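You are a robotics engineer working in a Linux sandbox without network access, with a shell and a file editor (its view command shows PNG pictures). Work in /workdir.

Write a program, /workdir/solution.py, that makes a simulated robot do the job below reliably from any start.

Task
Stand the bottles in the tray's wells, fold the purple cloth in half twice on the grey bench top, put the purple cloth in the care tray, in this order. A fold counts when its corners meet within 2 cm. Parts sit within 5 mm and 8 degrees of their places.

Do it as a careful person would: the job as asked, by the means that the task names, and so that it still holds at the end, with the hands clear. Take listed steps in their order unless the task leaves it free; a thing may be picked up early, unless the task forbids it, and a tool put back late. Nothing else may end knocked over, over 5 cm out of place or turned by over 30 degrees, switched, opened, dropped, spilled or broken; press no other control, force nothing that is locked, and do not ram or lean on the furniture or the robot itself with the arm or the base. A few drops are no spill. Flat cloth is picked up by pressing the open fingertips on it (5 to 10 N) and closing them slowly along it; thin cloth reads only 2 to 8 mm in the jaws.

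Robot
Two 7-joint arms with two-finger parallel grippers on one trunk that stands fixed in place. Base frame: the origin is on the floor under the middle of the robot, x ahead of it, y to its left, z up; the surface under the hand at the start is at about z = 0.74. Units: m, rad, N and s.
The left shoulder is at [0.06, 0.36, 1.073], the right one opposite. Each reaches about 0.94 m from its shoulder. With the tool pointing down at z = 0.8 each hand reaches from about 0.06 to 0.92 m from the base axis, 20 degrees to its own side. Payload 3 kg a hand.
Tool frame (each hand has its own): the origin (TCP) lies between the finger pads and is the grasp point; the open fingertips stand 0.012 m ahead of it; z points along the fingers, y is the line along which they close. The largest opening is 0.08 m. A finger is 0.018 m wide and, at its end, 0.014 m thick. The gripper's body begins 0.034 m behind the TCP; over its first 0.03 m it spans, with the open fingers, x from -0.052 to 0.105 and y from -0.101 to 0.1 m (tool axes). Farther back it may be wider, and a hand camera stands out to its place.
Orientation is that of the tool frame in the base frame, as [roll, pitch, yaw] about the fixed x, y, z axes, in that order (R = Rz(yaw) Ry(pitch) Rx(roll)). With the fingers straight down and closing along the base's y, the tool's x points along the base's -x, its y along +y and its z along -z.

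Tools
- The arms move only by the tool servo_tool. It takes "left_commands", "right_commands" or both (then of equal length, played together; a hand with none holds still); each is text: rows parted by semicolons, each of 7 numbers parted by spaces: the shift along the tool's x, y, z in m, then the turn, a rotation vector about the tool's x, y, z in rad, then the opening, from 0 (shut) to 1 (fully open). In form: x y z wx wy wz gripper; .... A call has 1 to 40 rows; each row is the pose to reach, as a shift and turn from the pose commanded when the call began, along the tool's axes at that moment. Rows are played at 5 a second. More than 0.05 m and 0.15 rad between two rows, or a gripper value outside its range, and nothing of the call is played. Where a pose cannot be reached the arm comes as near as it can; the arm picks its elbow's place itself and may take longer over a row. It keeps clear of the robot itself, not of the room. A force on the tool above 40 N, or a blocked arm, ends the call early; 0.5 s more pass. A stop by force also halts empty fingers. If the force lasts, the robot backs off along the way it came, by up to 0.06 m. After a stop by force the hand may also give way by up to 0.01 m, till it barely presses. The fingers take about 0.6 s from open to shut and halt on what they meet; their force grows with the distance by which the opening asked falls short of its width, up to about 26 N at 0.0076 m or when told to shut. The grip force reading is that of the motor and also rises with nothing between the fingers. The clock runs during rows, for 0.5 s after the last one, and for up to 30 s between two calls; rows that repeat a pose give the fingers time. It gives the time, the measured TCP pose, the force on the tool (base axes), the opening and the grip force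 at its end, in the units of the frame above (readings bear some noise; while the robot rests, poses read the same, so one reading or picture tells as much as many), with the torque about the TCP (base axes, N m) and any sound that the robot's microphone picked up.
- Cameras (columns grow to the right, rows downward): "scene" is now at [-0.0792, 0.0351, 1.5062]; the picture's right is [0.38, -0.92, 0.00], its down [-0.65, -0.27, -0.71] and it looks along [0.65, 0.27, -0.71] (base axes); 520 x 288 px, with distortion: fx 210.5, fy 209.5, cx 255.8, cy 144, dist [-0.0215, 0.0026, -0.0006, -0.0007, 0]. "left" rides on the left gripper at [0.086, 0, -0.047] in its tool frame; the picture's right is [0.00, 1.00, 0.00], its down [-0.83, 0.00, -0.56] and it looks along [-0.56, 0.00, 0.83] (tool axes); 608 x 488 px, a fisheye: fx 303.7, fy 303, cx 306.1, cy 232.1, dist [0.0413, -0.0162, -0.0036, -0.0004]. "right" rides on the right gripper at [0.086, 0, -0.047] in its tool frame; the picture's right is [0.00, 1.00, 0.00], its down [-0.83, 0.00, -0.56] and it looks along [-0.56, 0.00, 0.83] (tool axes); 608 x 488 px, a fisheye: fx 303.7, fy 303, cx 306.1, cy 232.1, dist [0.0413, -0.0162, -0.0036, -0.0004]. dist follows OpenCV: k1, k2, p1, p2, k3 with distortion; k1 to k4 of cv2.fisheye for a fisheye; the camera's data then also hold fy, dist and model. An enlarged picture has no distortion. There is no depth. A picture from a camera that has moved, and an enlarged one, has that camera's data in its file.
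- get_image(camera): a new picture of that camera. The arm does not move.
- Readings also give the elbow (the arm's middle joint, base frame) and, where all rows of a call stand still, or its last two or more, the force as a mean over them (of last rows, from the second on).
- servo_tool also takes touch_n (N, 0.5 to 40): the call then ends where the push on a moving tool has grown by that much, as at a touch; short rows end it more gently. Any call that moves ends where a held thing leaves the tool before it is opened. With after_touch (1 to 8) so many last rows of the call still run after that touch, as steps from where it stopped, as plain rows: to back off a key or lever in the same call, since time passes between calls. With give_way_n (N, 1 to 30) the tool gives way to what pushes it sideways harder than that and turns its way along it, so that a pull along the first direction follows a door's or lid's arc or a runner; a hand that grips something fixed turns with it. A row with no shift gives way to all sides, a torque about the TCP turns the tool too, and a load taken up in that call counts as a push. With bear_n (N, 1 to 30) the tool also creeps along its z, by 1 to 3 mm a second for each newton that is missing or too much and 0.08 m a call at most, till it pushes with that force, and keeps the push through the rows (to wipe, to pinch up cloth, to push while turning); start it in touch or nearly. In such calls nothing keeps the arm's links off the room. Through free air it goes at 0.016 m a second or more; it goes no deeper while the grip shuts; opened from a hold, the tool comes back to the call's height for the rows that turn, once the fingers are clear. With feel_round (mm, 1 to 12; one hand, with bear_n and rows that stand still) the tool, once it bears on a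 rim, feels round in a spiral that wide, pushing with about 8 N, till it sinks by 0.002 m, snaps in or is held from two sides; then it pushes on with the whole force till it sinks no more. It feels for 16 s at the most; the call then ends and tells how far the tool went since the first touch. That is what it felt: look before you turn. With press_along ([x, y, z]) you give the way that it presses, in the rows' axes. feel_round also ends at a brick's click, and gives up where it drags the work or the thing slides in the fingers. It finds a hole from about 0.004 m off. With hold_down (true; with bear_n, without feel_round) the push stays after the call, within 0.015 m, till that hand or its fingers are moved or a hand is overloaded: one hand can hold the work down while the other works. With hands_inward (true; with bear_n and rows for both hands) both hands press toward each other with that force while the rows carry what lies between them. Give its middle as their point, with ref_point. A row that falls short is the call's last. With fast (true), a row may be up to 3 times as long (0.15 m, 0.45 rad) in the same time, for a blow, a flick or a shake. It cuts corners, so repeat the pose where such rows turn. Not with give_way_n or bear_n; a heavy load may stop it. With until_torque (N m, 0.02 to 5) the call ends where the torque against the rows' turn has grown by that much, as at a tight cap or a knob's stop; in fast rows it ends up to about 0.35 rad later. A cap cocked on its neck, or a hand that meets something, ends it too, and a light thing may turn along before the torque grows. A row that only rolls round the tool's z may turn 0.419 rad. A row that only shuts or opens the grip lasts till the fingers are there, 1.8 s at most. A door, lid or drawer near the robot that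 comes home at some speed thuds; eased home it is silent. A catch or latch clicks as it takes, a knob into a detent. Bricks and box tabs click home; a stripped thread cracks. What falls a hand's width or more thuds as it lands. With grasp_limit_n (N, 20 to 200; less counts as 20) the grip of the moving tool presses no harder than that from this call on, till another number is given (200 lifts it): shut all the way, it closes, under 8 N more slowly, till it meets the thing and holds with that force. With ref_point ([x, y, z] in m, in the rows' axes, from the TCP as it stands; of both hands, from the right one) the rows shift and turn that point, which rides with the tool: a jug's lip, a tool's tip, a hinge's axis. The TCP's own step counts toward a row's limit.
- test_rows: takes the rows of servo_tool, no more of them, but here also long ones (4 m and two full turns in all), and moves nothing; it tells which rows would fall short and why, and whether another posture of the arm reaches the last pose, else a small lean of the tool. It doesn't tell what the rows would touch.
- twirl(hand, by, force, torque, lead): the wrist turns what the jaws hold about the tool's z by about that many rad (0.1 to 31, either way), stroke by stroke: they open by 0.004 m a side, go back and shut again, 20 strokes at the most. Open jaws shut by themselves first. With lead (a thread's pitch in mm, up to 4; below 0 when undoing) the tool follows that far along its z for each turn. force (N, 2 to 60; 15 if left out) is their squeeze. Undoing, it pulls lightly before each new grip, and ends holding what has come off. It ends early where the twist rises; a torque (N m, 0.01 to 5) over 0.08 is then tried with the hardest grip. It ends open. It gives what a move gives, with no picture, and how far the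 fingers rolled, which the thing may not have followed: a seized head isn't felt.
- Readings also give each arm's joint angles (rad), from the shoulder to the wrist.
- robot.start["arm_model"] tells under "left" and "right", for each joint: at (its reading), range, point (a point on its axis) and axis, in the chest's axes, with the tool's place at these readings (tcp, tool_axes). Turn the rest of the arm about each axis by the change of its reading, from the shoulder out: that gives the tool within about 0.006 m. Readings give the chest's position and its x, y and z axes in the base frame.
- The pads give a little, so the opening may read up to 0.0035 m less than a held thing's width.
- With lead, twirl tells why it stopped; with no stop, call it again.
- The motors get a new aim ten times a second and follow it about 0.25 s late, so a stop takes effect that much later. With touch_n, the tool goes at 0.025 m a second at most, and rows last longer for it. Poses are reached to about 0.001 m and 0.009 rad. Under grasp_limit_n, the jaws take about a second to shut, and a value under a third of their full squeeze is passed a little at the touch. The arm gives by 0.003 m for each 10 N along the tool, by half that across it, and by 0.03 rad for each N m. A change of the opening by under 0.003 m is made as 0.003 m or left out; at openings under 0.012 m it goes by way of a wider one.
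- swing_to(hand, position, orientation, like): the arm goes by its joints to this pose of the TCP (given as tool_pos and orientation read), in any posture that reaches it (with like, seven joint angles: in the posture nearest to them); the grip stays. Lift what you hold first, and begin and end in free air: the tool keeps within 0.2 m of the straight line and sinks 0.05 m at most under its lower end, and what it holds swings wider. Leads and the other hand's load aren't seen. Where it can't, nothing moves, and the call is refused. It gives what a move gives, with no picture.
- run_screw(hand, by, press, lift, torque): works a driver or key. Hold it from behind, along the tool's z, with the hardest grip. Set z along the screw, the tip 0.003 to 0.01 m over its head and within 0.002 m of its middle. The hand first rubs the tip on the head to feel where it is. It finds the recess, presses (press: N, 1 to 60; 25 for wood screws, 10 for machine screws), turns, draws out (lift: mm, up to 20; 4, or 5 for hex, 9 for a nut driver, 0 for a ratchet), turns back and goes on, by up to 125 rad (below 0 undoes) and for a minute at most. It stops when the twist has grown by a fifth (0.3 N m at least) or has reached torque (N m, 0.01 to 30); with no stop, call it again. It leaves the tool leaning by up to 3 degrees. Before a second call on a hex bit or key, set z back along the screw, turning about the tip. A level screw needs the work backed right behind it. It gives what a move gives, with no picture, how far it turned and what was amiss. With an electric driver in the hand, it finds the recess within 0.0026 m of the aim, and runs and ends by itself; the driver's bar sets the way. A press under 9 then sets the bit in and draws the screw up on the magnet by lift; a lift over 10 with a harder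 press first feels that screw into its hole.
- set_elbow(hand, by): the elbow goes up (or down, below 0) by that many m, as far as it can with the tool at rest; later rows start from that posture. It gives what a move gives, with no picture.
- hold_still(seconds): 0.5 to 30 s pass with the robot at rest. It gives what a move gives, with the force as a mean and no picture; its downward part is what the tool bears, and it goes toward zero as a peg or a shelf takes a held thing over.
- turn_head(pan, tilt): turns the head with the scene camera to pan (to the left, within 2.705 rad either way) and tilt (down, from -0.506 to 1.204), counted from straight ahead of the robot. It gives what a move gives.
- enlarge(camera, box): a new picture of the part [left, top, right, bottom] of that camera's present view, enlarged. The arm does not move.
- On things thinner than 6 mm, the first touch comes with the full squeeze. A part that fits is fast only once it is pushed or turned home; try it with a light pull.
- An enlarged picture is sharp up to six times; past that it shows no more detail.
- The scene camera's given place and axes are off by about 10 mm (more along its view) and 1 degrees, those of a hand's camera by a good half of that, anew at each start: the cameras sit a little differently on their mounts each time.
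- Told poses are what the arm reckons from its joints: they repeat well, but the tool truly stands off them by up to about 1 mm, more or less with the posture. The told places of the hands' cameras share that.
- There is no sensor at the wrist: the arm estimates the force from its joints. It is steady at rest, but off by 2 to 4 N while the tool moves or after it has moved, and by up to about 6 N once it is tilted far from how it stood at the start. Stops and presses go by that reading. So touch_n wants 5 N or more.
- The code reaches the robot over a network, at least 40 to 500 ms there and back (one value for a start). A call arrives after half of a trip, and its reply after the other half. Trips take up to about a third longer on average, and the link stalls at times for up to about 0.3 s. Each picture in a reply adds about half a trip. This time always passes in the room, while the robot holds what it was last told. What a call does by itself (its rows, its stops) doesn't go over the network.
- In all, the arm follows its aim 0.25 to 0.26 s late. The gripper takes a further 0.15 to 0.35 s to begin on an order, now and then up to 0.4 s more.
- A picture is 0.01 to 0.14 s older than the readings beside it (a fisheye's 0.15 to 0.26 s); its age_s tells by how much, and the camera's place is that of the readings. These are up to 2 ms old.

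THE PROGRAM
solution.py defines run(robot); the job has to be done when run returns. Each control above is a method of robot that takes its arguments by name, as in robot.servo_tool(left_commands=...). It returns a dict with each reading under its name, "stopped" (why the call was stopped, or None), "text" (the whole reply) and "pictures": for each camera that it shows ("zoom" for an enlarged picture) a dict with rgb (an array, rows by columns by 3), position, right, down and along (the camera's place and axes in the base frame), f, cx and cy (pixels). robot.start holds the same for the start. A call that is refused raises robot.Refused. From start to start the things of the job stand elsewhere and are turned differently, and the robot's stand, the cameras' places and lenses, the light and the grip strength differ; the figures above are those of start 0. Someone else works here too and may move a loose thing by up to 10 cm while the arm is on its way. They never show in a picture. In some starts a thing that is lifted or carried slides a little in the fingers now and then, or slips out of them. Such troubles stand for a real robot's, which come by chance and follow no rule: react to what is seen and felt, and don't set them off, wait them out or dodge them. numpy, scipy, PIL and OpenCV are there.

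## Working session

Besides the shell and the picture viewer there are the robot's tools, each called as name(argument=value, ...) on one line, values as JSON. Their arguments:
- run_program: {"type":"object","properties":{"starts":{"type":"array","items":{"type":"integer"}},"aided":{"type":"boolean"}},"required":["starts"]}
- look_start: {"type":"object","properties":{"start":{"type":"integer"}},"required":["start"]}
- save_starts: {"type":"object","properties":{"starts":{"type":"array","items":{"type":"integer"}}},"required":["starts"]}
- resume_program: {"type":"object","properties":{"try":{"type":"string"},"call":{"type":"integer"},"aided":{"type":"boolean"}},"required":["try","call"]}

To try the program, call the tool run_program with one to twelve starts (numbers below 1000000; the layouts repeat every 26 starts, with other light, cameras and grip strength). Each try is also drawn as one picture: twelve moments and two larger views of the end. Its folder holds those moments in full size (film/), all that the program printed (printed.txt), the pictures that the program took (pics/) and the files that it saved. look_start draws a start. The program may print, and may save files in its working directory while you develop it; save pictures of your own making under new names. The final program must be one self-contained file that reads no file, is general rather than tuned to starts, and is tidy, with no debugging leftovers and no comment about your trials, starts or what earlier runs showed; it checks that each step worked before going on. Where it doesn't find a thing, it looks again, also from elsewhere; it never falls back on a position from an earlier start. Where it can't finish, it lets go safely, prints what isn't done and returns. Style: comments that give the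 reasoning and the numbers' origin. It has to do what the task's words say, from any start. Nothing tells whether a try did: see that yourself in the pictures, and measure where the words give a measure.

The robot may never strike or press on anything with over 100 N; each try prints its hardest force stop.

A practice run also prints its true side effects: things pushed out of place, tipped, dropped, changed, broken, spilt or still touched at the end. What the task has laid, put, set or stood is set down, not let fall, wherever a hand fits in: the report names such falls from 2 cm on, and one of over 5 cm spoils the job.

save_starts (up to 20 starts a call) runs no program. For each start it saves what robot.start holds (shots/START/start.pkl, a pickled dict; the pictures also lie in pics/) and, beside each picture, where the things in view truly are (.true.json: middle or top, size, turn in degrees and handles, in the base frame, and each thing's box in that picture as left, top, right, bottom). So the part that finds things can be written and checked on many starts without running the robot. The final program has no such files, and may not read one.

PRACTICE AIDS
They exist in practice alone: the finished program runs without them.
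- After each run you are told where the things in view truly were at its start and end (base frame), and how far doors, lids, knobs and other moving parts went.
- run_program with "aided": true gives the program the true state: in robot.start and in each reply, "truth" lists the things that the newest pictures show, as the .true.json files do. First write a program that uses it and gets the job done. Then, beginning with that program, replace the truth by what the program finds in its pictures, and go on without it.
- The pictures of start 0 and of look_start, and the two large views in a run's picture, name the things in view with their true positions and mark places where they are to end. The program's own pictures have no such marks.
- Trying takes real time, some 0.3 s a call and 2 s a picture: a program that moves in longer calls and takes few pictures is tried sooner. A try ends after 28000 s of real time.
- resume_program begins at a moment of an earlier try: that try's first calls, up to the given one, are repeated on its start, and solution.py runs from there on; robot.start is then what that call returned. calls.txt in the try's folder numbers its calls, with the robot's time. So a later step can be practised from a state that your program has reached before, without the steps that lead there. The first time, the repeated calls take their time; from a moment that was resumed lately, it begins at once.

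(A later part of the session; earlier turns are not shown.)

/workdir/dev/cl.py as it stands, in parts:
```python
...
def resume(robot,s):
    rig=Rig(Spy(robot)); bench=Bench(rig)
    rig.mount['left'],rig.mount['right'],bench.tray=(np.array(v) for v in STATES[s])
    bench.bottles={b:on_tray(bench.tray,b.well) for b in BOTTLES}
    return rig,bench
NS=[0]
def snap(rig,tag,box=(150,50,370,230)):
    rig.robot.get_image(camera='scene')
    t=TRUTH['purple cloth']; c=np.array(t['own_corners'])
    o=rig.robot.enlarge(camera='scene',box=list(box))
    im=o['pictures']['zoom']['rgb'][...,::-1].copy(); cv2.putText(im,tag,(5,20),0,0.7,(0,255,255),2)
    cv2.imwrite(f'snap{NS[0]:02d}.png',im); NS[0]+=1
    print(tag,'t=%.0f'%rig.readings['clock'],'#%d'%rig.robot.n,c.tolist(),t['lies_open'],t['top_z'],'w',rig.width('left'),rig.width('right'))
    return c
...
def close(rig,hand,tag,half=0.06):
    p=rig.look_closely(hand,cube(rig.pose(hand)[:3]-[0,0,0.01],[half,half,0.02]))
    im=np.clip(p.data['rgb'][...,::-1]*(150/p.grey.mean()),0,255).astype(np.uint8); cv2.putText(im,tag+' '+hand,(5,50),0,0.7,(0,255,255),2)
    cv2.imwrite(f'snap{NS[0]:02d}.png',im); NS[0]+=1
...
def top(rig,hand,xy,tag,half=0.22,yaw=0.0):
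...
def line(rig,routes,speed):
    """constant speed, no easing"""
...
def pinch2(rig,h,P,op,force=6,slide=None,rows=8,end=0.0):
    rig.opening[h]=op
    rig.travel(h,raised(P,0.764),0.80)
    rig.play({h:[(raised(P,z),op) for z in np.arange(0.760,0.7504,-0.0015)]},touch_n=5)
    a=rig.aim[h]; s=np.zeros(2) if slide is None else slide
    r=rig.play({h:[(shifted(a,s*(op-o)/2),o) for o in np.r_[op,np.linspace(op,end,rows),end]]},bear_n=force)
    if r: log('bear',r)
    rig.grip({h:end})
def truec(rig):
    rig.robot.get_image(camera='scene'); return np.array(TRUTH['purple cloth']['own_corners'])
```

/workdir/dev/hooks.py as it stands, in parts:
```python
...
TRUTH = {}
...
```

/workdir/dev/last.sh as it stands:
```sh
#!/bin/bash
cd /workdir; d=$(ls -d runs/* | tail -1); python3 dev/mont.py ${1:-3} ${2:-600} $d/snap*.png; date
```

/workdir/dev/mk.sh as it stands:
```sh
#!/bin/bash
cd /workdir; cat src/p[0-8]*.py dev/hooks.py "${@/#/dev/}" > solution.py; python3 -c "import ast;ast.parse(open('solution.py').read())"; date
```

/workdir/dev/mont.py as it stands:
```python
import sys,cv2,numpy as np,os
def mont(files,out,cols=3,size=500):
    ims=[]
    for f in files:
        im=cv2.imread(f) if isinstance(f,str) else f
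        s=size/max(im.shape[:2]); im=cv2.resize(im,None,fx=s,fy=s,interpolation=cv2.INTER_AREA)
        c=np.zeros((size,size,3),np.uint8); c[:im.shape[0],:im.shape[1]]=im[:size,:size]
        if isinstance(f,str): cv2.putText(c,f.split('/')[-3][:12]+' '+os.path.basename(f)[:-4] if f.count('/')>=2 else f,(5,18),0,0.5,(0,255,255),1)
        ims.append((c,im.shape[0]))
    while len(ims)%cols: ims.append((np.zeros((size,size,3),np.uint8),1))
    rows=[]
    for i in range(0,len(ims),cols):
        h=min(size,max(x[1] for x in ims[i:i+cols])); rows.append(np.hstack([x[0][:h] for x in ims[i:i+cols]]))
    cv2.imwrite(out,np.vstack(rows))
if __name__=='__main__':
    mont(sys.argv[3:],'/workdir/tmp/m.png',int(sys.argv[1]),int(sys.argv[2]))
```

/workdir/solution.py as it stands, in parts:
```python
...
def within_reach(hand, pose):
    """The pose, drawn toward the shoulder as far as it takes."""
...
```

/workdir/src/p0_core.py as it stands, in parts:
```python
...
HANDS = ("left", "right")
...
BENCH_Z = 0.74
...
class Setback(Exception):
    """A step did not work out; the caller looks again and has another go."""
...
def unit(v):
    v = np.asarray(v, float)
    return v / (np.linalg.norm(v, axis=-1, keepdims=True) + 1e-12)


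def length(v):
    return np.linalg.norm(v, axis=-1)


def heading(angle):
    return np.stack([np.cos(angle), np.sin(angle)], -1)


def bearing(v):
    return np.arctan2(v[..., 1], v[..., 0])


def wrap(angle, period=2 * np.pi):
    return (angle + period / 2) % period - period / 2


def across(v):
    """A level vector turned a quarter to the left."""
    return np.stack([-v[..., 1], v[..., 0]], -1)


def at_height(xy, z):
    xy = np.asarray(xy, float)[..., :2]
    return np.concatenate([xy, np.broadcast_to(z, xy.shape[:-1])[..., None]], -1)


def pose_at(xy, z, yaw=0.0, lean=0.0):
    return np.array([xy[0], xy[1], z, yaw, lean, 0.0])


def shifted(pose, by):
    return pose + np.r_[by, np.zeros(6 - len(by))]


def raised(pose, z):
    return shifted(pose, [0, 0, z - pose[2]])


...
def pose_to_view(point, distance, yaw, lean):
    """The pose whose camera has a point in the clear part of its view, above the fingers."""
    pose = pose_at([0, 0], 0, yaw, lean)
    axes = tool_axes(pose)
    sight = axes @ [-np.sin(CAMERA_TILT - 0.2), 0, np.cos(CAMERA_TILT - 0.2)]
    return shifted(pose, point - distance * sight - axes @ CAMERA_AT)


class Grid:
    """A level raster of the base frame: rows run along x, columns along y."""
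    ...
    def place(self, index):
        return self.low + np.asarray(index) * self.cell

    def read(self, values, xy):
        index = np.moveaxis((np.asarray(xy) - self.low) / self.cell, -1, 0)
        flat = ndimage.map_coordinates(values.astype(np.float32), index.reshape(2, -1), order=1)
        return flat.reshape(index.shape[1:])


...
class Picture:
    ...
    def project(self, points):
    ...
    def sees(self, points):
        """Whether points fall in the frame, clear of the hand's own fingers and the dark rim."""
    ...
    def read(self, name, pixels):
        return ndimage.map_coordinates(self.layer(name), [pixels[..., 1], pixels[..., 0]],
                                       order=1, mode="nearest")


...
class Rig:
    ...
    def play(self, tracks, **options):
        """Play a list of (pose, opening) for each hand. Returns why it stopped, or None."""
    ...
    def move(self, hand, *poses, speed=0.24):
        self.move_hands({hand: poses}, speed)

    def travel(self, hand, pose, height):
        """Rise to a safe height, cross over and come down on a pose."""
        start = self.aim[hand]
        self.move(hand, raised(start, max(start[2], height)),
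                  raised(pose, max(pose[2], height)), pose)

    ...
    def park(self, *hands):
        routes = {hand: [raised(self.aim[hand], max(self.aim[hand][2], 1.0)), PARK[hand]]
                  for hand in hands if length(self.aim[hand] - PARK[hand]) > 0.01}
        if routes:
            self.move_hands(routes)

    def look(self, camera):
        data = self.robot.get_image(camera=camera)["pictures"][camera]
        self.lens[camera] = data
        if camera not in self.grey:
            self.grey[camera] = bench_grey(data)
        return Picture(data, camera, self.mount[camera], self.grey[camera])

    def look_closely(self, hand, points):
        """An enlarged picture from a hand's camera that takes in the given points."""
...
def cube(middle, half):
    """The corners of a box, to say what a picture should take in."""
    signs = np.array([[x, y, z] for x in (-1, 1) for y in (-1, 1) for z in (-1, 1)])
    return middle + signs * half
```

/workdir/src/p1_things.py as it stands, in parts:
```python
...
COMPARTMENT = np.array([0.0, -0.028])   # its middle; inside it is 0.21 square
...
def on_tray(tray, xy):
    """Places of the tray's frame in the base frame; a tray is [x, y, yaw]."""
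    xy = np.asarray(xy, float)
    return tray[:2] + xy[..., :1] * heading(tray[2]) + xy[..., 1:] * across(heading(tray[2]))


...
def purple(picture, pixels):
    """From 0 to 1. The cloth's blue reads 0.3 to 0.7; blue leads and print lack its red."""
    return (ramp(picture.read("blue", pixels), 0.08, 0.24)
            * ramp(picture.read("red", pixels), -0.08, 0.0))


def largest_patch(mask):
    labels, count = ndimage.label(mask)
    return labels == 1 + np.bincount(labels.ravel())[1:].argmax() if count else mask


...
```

resume_program(try="runs/016_start1", call=182, aided=true)

```text
start 1: the program ran to its end; ended at 459 s after 37 calls; force stops 0; side effects: none; picture: runs/023_start1/film.png
truly, at the start (base frame, m): care tray middle [0.689, 0.408, 0.755], turned 97.0 degrees; polish bottle middle [0.607, -0.142, 0.795], turned 56.0 degrees; cleaner bottle middle [0.737, -0.103, 0.789], turned 100.0 degrees; oil bottle middle [0.544, 0.225, 0.783], turned 33.0 degrees; purple cloth middle [0.702, 0.105, 0.758], its own corners [[0.623, 0.108, 0.741], [0.658, 0.025, 0.744], [0.735, 0.132, 0.77], [0.624, 0.167, 0.741]], 24% lying open; grey bench top top [0.749, -0.467, 0.74], turned -90.0 degrees; tray top [0.717, 0.412, 0.745], turned 97.0 degrees; red plug middle [0.531, -0.225, 0.746], turned -90.0 degrees; red lead middle [0.631, -0.245, 0.743]; red plug middle [0.531, -0.265, 0.746], turned -90.0 degrees; yellow plug middle [0.531, -0.31, 0.746], turned -90.0 degrees; yellow lead middle [0.63, -0.33, 0.743]; yellow plug middle [0.531, -0.35, 0.746], turned -90.0 degrees; tape tray middle [0.27, 0.624, 0.757], turned 0.0 degrees; orange plug middle [0.53, -0.461, 0.746], turned -180.0 degrees; orange plug middle [0.49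, -0.461, 0.746], turned 180.0 degrees
truly, at the end (base frame, m): care tray middle [0.689, 0.408, 0.755], turned 97.0 degrees; polish bottle middle [0.589, 0.327, 0.8], turned 49.0 degrees; cleaner bottle middle [0.579, 0.399, 0.794], turned 70.0 degrees; oil bottle middle [0.572, 0.467, 0.788], turned -8.0 degrees; purple cloth middle [0.512, -0.059, 0.745], its own corners [[0.432, -0.103, 0.742], [0.439, -0.105, 0.742], [0.433, -0.101, 0.76], [0.427, -0.125, 0.742]], 27% lying open; tray top [0.717, 0.412, 0.745], turned 97.0 degrees; orange plug middle [0.49, -0.461, 0.746], turned 180.0 degrees; orange plug middle [0.53, -0.461, 0.746], turned -180.0 degrees; yellow plug middle [0.531, -0.35, 0.746], turned -90.0 degrees; orange lead middle [0.51, -0.56, 0.743]; red plug middle [0.531, -0.225, 0.746], turned -90.0 degrees; yellow plug middle [0.531, -0.31, 0.746], turned -90.0 degrees; red plug middle [0.531, -0.265, 0.746], turned -90.0 degrees; red lead middle [0.631, -0.245, 0.743]; modular synthesizer middle [0.67, -0.535, 0.772], turned -90.0 degrees; yellow lead middle [0.63, -0.33, 0.743]
ironed #7 [[0.425, -0.116, 0.745], [0.432, -0.114, 0.745], [0.465, 0.167, 0.745], [0.465, 0.162, 0.755]] w 0.0 0.0
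lifted #22 [[0.436, -0.095, 0.745], [0.443, -0.096, 0.746], [0.468, 0.15, 0.767], [0.464, 0.156, 0.785]] w 0.0024 0.0024
over #26 [[0.431, -0.103, 0.744], [0.438, -0.105, 0.743], [0.444, -0.084, 0.753], [0.442, -0.077, 0.77]] w 0.0026 0.0024
open #30 [[0.432, -0.103, 0.745], [0.44, -0.104, 0.744], [0.441, -0.077, 0.761], [0.437, -0.096, 0.771]] w 0.0396 0.0396
wiped #32 [[0.432, -0.103, 0.742], [0.439, -0.105, 0.742], [0.433, -0.101, 0.76], [0.427, -0.125, 0.742]] w 0.0396 0.0396
folded #37 [[0.432, -0.103, 0.742], [0.439, -0.105, 0.742], [0.433, -0.101, 0.76], [0.427, -0.125, 0.742]] 0.27 0.764
```

```bash
/workdir/dev/last.sh 4 460
```

```text
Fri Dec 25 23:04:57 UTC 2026
```

View /workdir/tmp/m.png

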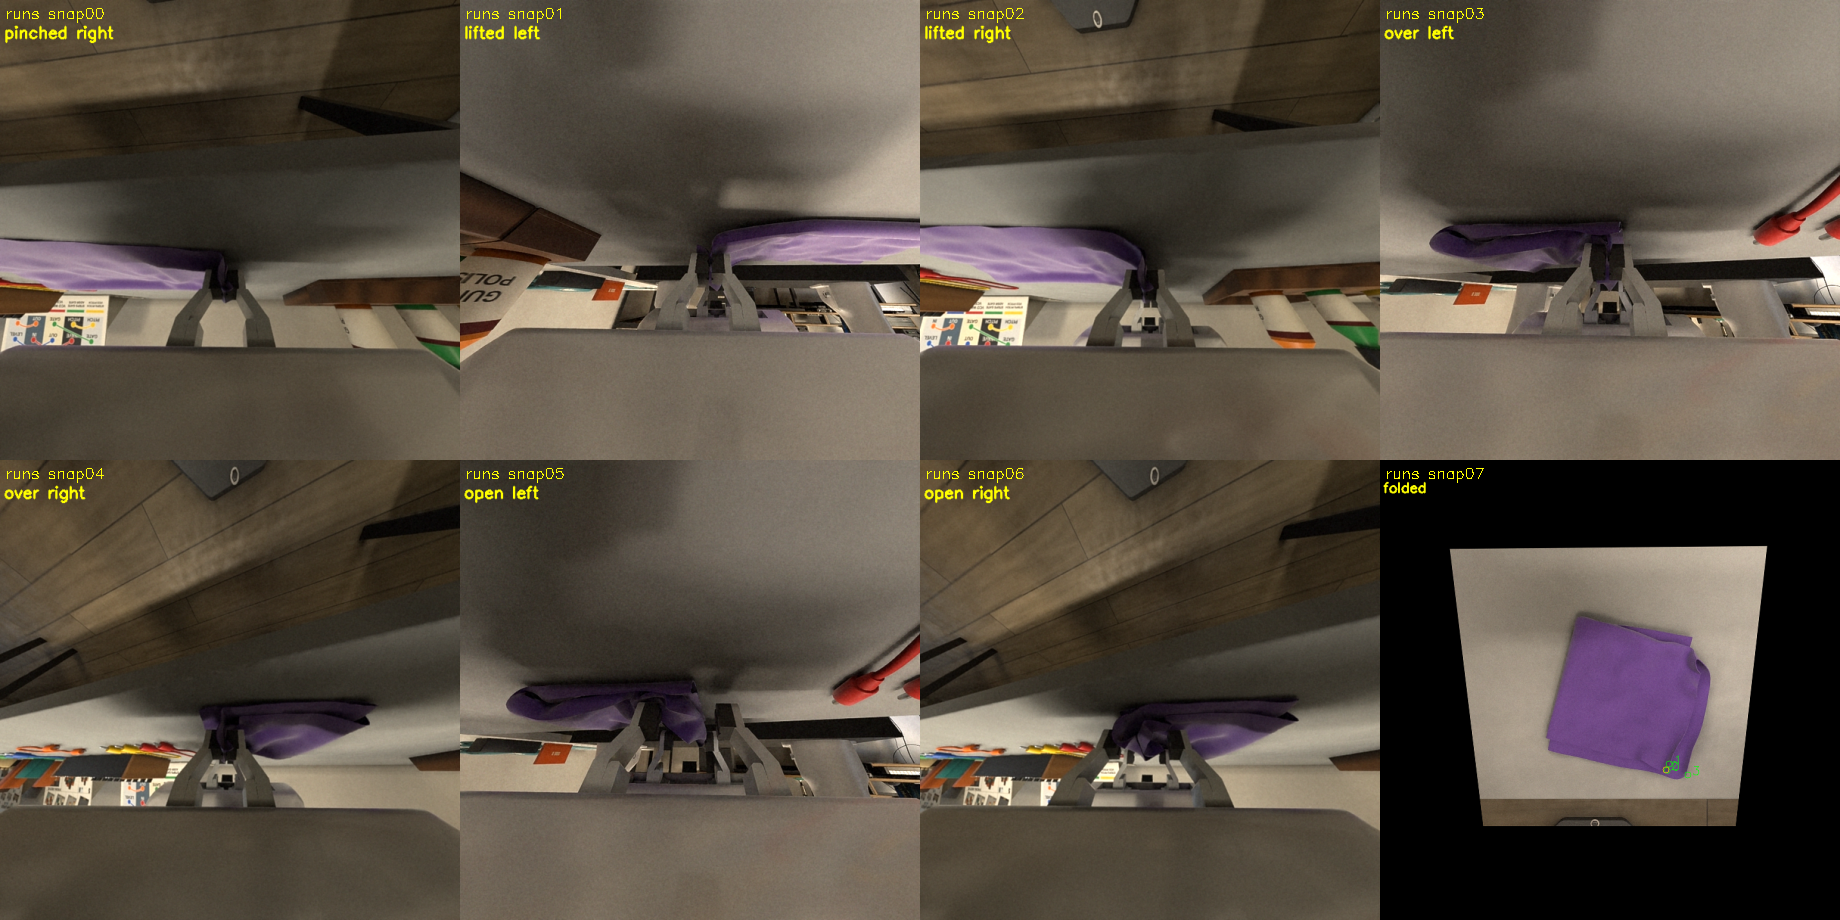

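```bash
cd /workdir && cat >> dev/cl.py <<'E'
def gaps(rig,tag):
    c=truec(rig); D=length(c[:,None]-c[None]); D2=length(c[:,None,:2]-c[None,:,:2])
    print(tag,'#%d'%rig.robot.n,np.round(1000*(c-[*c[1,:2],0.74])).astype(int).tolist(),c[1,:2],'max %.0f / %.0f'%(1000*D.max(),1000*D2.max()),TRUTH['purple cloth']['top_z'])
    return c
E
cat > dev/e6.py <<'E'
def run(robot):
    rig,bench=resume(robot,1)
    for h in HANDS: rig.look(h)
    rig.park('left'); h='right'
    c=gaps(rig,'start'); n=unit([-0.17,-1.0]); d=across(n)
    rig.opening[h]=0.0
    def stroke(side,z,back=0.07,fwd=0.02):
        c=truec(rig); a=c[1,:2]+side*d-back*n; b=c[1,:2]+side*d+fwd*n
        yaw=bearing(d)
        rig.travel(h,pose_at(a,0.775,yaw),0.8)
        rig.move(h,pose_at(a,z,yaw),pose_at(b,z,yaw),pose_at(b,0.80,yaw),speed=0.06)
        gaps(rig,f'stroke {side} {z}'); close(rig,h,f'{side} {z}',0.09)
    stroke(0.015,0.762); stroke(0.015,0.759); stroke(0.11,0.759); stroke(0.015,0.756); stroke(0.06,0.756)
    rig.park('right')
    c=top(rig,'left',[0.52,-0.06],'folded',0.14)
E
dev/mk.sh cl.py e6.py
```

```text
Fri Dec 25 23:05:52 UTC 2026
```

resume_program(try="runs/023_start1", call=219, aided=true)

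```text
start 1: the program ran to its end; ended at 518 s after 33 calls; force stops 0; side effects: none; picture: runs/024_start1/film.png
truly, at the start (base frame, m): care tray middle [0.689, 0.408, 0.755], turned 97.0 degrees; polish bottle middle [0.607, -0.142, 0.795], turned 56.0 degrees; cleaner bottle middle [0.737, -0.103, 0.789], turned 100.0 degrees; oil bottle middle [0.544, 0.225, 0.783], turned 33.0 degrees; purple cloth middle [0.702, 0.105, 0.758], its own corners [[0.623, 0.108, 0.741], [0.658, 0.025, 0.744], [0.735, 0.132, 0.77], [0.624, 0.167, 0.741]], 24% lying open; grey bench top top [0.749, -0.467, 0.74], turned -90.0 degrees; tray top [0.717, 0.412, 0.745], turned 97.0 degrees; red plug middle [0.531, -0.225, 0.746], turned -90.0 degrees; red lead middle [0.631, -0.245, 0.743]; red plug middle [0.531, -0.265, 0.746], turned -90.0 degrees; yellow plug middle [0.531, -0.31, 0.746], turned -90.0 degrees; yellow lead middle [0.63, -0.33, 0.743]; yellow plug middle [0.531, -0.35, 0.746], turned -90.0 degrees; tape tray middle [0.27, 0.624, 0.757], turned 0.0 degrees; orange plug middle [0.53, -0.461, 0.746], turned -180.0 degrees; orange plug middle [0.49, -0.461, 0.746], turned 180.0 degrees
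truly, at the end (base frame, m): care tray middle [0.689, 0.408, 0.755], turned 97.0 degrees; polish bottle middle [0.589, 0.327, 0.8], turned 49.0 degrees; cleaner bottle middle [0.579, 0.399, 0.794], turned 70.0 degrees; oil bottle middle [0.572, 0.467, 0.788], turned -8.0 degrees; purple cloth middle [0.509, -0.153, 0.745], its own corners [[0.427, -0.187, 0.742], [0.434, -0.19, 0.741], [0.421, -0.202, 0.753], [0.419, -0.211, 0.741]], 27% lying open; tray top [0.717, 0.412, 0.745], turned 97.0 degrees; orange plug middle [0.49, -0.461, 0.746], turned 180.0 degrees; orange plug middle [0.53, -0.461, 0.746], turned -180.0 degrees; yellow plug middle [0.531, -0.35, 0.746], turned -90.0 degrees; orange lead middle [0.51, -0.56, 0.743]; yellow plug middle [0.531, -0.31, 0.746], turned -90.0 degrees; red plug middle [0.531, -0.265, 0.746], turned -90.0 degrees; red lead middle [0.631, -0.245, 0.743]; modular synthesizer middle [0.67, -0.535, 0.772], turned -90.0 degrees; yellow lead middle [0.63, -0.33, 0.743]
start #4 [[-7, 2, 2], [0, 0, 2], [-6, 4, 20], [-12, -20, 2]] [ 0.439 -0.105] max 31 / 25 0.764
stroke 0.015 0.762 #8 [[-7, 2, 2], [0, 0, 1], [-8, -4, 15], [-12, -20, 1]] [ 0.439 -0.105] max 23 / 23 0.764
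stroke 0.015 0.759 #13 [[-7, 2, 2], [0, 0, 1], [-9, -7, 13], [-13, -21, 1]] [ 0.439 -0.105] max 25 / 25 0.764
stroke 0.11 0.759 #18 [[-5, 5, 2], [0, 0, 1], [-14, 2, 13], [-23, -11, 1]] [ 0.434 -0.104] max 25 / 25 0.764
stroke 0.015 0.756 #23 [[-6, 3, 2], [0, 0, 1], [-13, -7, 13], [-17, -19, 1]] [ 0.438 -0.161] max 25 / 25 0.764
stroke 0.06 0.756 #28 [[-7, 3, 2], [0, 0, 1], [-13, -12, 13], [-15, -21, 1]] [ 0.434 -0.19 ] max 26 / 26 0.764
folded #33 [[0.427, -0.187, 0.742], [0.434, -0.19, 0.741], [0.421, -0.202, 0.753], [0.419, -0.211, 0.741]] 0.27 0.764
```

```bash
/workdir/dev/last.sh 3 520
```

```text
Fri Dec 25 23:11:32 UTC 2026
```

View /workdir/tmp/m.png

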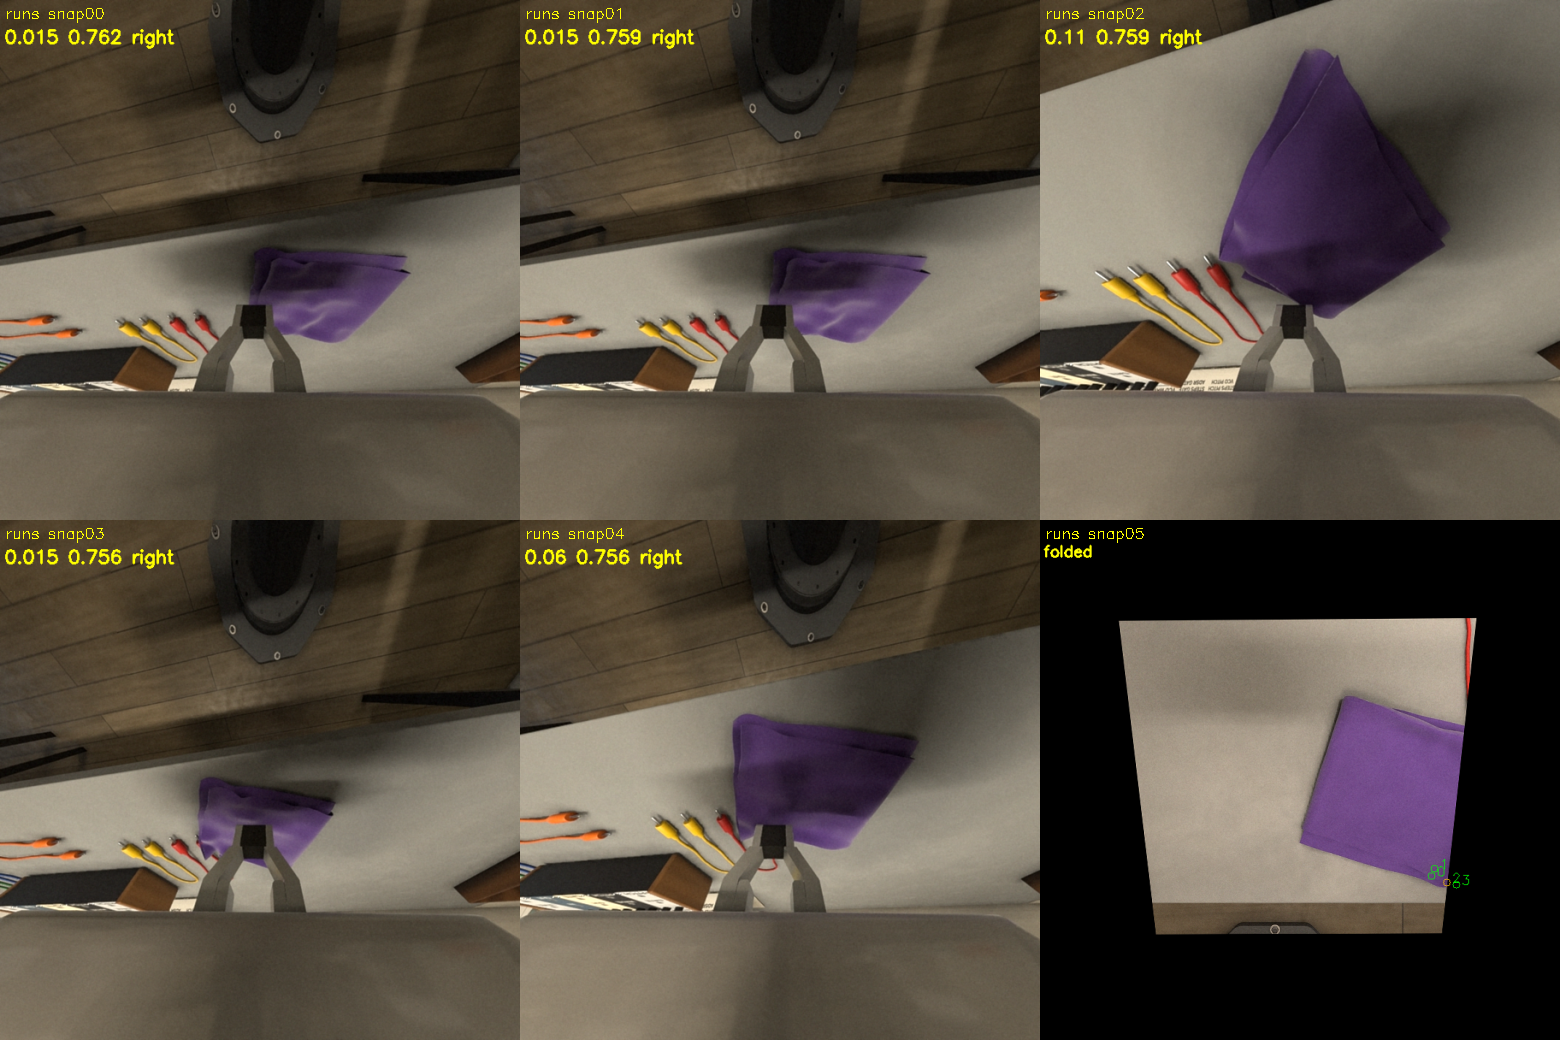

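```bash
cd /workdir && cat > src/p4_outline.py <<'E'


# ------------------------------------------------------------------------------ the cloth's outline

CLOTH_SIDE = 0.283          # measured on the cloth lying flat


class Outline:
    """The cloth seen from above: points 1 mm apart, anticlockwise round it."""

    def __init__(self, picture, middle, z):
        grid = Grid(middle - 0.28, middle + 0.28, 0.001)
        points = at_height(grid.xy, z)
        seen = picture.sees(points)
        mask = seen & (purple(picture, picture.project(points)) > 0.5)
        mask = ndimage.binary_fill_holes(largest_patch(ndimage.binary_opening(mask)))
        self.area = mask.sum() * grid.cell**2
        if self.area < 0.05 * CLOTH_SIDE**2:
            raise Setback("the cloth is not where it was seen")
        self.grid, self.mask, self.picture = grid, mask, picture
        self.whole = not (ndimage.binary_dilation(mask, iterations=3) & ~seen).any()
        self.middle = grid.xy[mask].mean(0)
        contour = max(cv2.findContours(mask.astype(np.uint8), cv2.RETR_EXTERNAL,
                                       cv2.CHAIN_APPROX_NONE)[0], key=len)[:, 0, ::-1]
        points = ndimage.gaussian_filter1d(grid.place(contour), 1.5, axis=0, mode="wrap")
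        if enclosed(points) < 0:
            points = points[::-1]
        steps = np.cumsum(length(points - np.roll(points, 1, 0)))
        even = np.arange(0, steps[-1], 0.001)
        self.points = np.stack([np.interp(even, steps, axis, period=steps[-1])
                                for axis in points.T], 1)

    def covers(self, xy):
        return self.grid.read(self.mask, xy) > 0.5

    def quad(self):
        """The four points of the outline that span the most area, anticlockwise."""
        hull = cv2.convexHull(self.points.astype(np.float32))[:, 0].astype(float)
        best = (0.0, None)
        for a in hull:
            # With a and c as a diagonal, the other two lie farthest from it on either side.
            aside = across(hull - a) @ (hull - a).T
            c = np.ptp(aside, axis=1).argmax()
            if np.ptp(aside[c]) > best[0]:
                best = (np.ptp(aside[c]), [a, hull[aside[c].argmin()], hull[c], hull[aside[c].argmax()]])
        return np.array(best[1])


def enclosed(polygon):
    """A polygon's area; below zero if it runs clockwise."""
    return (across(polygon) * np.roll(polygon, -1, 0)).sum() / 2
E
cat >> dev/cl.py <<'E'
def see(rig,hand,xy,tag,half=0.2,z=BENCH_Z+0.003,dist=0.40):
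    xy=np.array(xy,float)
    pose=within_reach(hand,pose_to_view(at_height(xy,BENCH_Z),dist,0.0,-0.3))
    rig.move(hand,raised(rig.aim[hand],max(0.95,rig.aim[hand][2])),pose)
    p=rig.look_closely(hand,cube(at_height(xy,BENCH_Z),[half,half,0]))
    o=Outline(p,xy,z); draw_outline(o,tag,half); return o
def draw_outline(o,tag,half=0.2,marks=()):
    g=Grid(o.middle-half,o.middle+half,half/300); p=o.picture
    px=p.project(at_height(g.xy[::-1,::-1],BENCH_Z+0.003)).astype(np.float32)
    im=cv2.remap(p.data['rgb'][...,::-1],px[...,0],px[...,1],cv2.INTER_CUBIC)
    im=np.clip(im*(170/p.grey.mean()),0,255).astype(np.uint8)
    U=lambda q:tuple(int(v) for v in (len(g.xy)-1-(np.array(q)[:2]-g.low)/g.cell)[::-1])
    for q in o.points[::5]: cv2.circle(im,U(q),0,(255,255,0),-1)
    for i,q in enumerate(TRUTH.get('purple cloth',{}).get('own_corners',[])):
        cv2.circle(im,U(q),4,(0,255,0) if q[2]<0.75 else (0,200,255),1); cv2.putText(im,str(i),(U(q)[0]+7,U(q)[1]),0,0.6,(0,255,0),1)
    for q,t in marks:
        cv2.drawMarker(im,U(q),(0,0,255),cv2.MARKER_CROSS,10,1); cv2.putText(im,t,(U(q)[0]+5,U(q)[1]+18),0,0.6,(0,0,255),2)
    cv2.putText(im,tag,(5,50),0,0.7,(0,255,255),2)
    cv2.imwrite(f'snap{NS[0]:02d}.png',im); NS[0]+=1
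E
cat > dev/e6.py <<'E'
def run(robot):
    rig,bench=resume(robot,1)
    for h in HANDS: rig.look(h)
    h='left'
    c=gaps(rig,'start')
    o=see(rig,h,[0.52,-0.05],'quarter',0.13); q=o.quad(); print(q)
    sp=q[np.argsort(-q[:,1])[:2]]; n=across(unit(sp[0]-sp[1])); n*=np.sign(n@(o.middle-sp[0]))
    op=0.05; cl=0.04
    yaw=wrap(bearing(across(n)),np.pi)
    P=pose_at(sp.mean(0)+(cl-op/2)*n,0.8,yaw)
    pinch2(rig,h,P,op,6,n)
    gaps(rig,'pinched'); close(rig,h,'pinched',0.09)
    a=rig.aim[h]
    rig.move(h,shifted(a,[*(0.02*n),0.05]),shifted(a,[*(0.02*n),0.17]),speed=0.1)
    gaps(rig,'up'); close(rig,h,'up',0.12)
    ctr=on_tray(bench.tray,COMPARTMENT); t=heading(bench.tray[2]); yaw2=wrap(bearing(across(t)),np.pi)-np.pi
    yaw2=wrap(yaw2,np.pi)
    rig.move(h,pose_at(ctr-0.10*t+[0.03,0],0.93,yaw2),speed=0.12)
    gaps(rig,'there'); snap(rig,'there',(110,50,300,200))
    line(rig,{h:[pose_at(ctr-0.085*t+[0.025,0],0.885,yaw2),pose_at(ctr+0.03*t+[0.025,0],0.78,yaw2),pose_at(ctr+0.045*t+[0.025,0],0.762,yaw2)]},0.08)
    gaps(rig,'down'); close(rig,h,'down',0.12)
    rig.play({h:[(shifted(rig.aim[h],t*o_/2),o_) for o_ in (0.01,0.02,0.03,0.04,0.04)]})
    rig.move(h,raised(rig.aim[h],0.88),speed=0.1)
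    gaps(rig,'free')
    o=see(rig,h,ctr,'in tray',0.14)
E
dev/mk.sh cl.py e6.py
```

```text
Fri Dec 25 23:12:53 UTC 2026
```

resume_program(try="runs/023_start1", call=219, aided=true)

```text
start 1: the program ran to its end; ended at 499 s after 26 calls; force stops 0; side effects: none; picture: runs/025_start1/film.png
truly, at the start (base frame, m): care tray middle [0.689, 0.408, 0.755], turned 97.0 degrees; polish bottle middle [0.607, -0.142, 0.795], turned 56.0 degrees; cleaner bottle middle [0.737, -0.103, 0.789], turned 100.0 degrees; oil bottle middle [0.544, 0.225, 0.783], turned 33.0 degrees; purple cloth middle [0.702, 0.105, 0.758], its own corners [[0.623, 0.108, 0.741], [0.658, 0.025, 0.744], [0.735, 0.132, 0.77], [0.624, 0.167, 0.741]], 24% lying open; grey bench top top [0.749, -0.467, 0.74], turned -90.0 degrees; tray top [0.717, 0.412, 0.745], turned 97.0 degrees; red plug middle [0.531, -0.225, 0.746], turned -90.0 degrees; red lead middle [0.631, -0.245, 0.743]; red plug middle [0.531, -0.265, 0.746], turned -90.0 degrees; yellow plug middle [0.531, -0.31, 0.746], turned -90.0 degrees; yellow lead middle [0.63, -0.33, 0.743]; yellow plug middle [0.531, -0.35, 0.746], turned -90.0 degrees; tape tray middle [0.27, 0.624, 0.757], turned 0.0 degrees; orange plug middle [0.53, -0.461, 0.746], turned -180.0 degrees; orange plug middle [0.49, -0.461, 0.746], turned 180.0 degrees
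truly, at the end (base frame, m): care tray middle [0.689, 0.408, 0.755], turned 97.0 degrees; polish bottle middle [0.589, 0.327, 0.8], turned 49.0 degrees; cleaner bottle middle [0.579, 0.399, 0.794], turned 70.0 degrees; oil bottle middle [0.572, 0.467, 0.788], turned -8.0 degrees; purple cloth middle [0.742, 0.419, 0.751], its own corners [[0.67, 0.362, 0.746], [0.691, 0.356, 0.752], [0.685, 0.346, 0.764], [0.69, 0.329, 0.746]], 26% lying open; tray top [0.717, 0.412, 0.745], turned 97.0 degrees; orange plug middle [0.49, -0.461, 0.746], turned 180.0 degrees; orange plug middle [0.53, -0.461, 0.746], turned -180.0 degrees; yellow plug middle [0.531, -0.35, 0.746], turned -90.0 degrees; orange lead middle [0.51, -0.56, 0.743]; yellow plug middle [0.531, -0.31, 0.746], turned -90.0 degrees; red plug middle [0.531, -0.265, 0.746], turned -90.0 degrees; modular synthesizer middle [0.67, -0.535, 0.772], turned -90.0 degrees; yellow lead middle [0.63, -0.33, 0.743]; red plug middle [0.531, -0.225, 0.746], turned -90.0 degrees
start #3 [[-7, 2, 2], [0, 0, 2], [-6, 4, 20], [-12, -20, 2]] [ 0.439 -0.105] max 31 / 25 0.764
[[ 0.4266 -0.1211]
 [ 0.5761 -0.1282]
 [ 0.5979 -0.0044]
 [ 0.4552  0.0264]]
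pinched #10 [[-8, 2, 2], [0, 0, 1], [-10, 0, 16], [-13, -21, 1]] [ 0.44  -0.106] max 26 / 25 0.769
up #13 [[-18, 4, 80], [0, 0, 61], [-12, -25, 70], [-8, -6, 48]] [ 0.459 -0.039] max 35 / 30 0.937
there #16 [[-20, -4, 86], [0, 0, 66], [-2, -27, 75], [-5, -7, 53]] [0.705 0.304] max 36 / 29 0.943
there t=484 #18 [[0.685, 0.299, 0.826], [0.704, 0.305, 0.806], [0.702, 0.279, 0.814], [0.699, 0.299, 0.793]] 0.09 0.943 w 0.0034 0.0396
down #20 [[-22, 5, 6], [0, 0, 13], [-5, -9, 26], [-2, -27, 9]] [0.691 0.356] max 38 / 38 0.782
free #24 [[-21, 6, 6], [0, 0, 12], [-6, -10, 24], [-1, -27, 6]] [0.691 0.356] max 39 / 39 0.773
```

```bash
/workdir/dev/last.sh 3 520
```

```text
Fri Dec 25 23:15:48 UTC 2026
```

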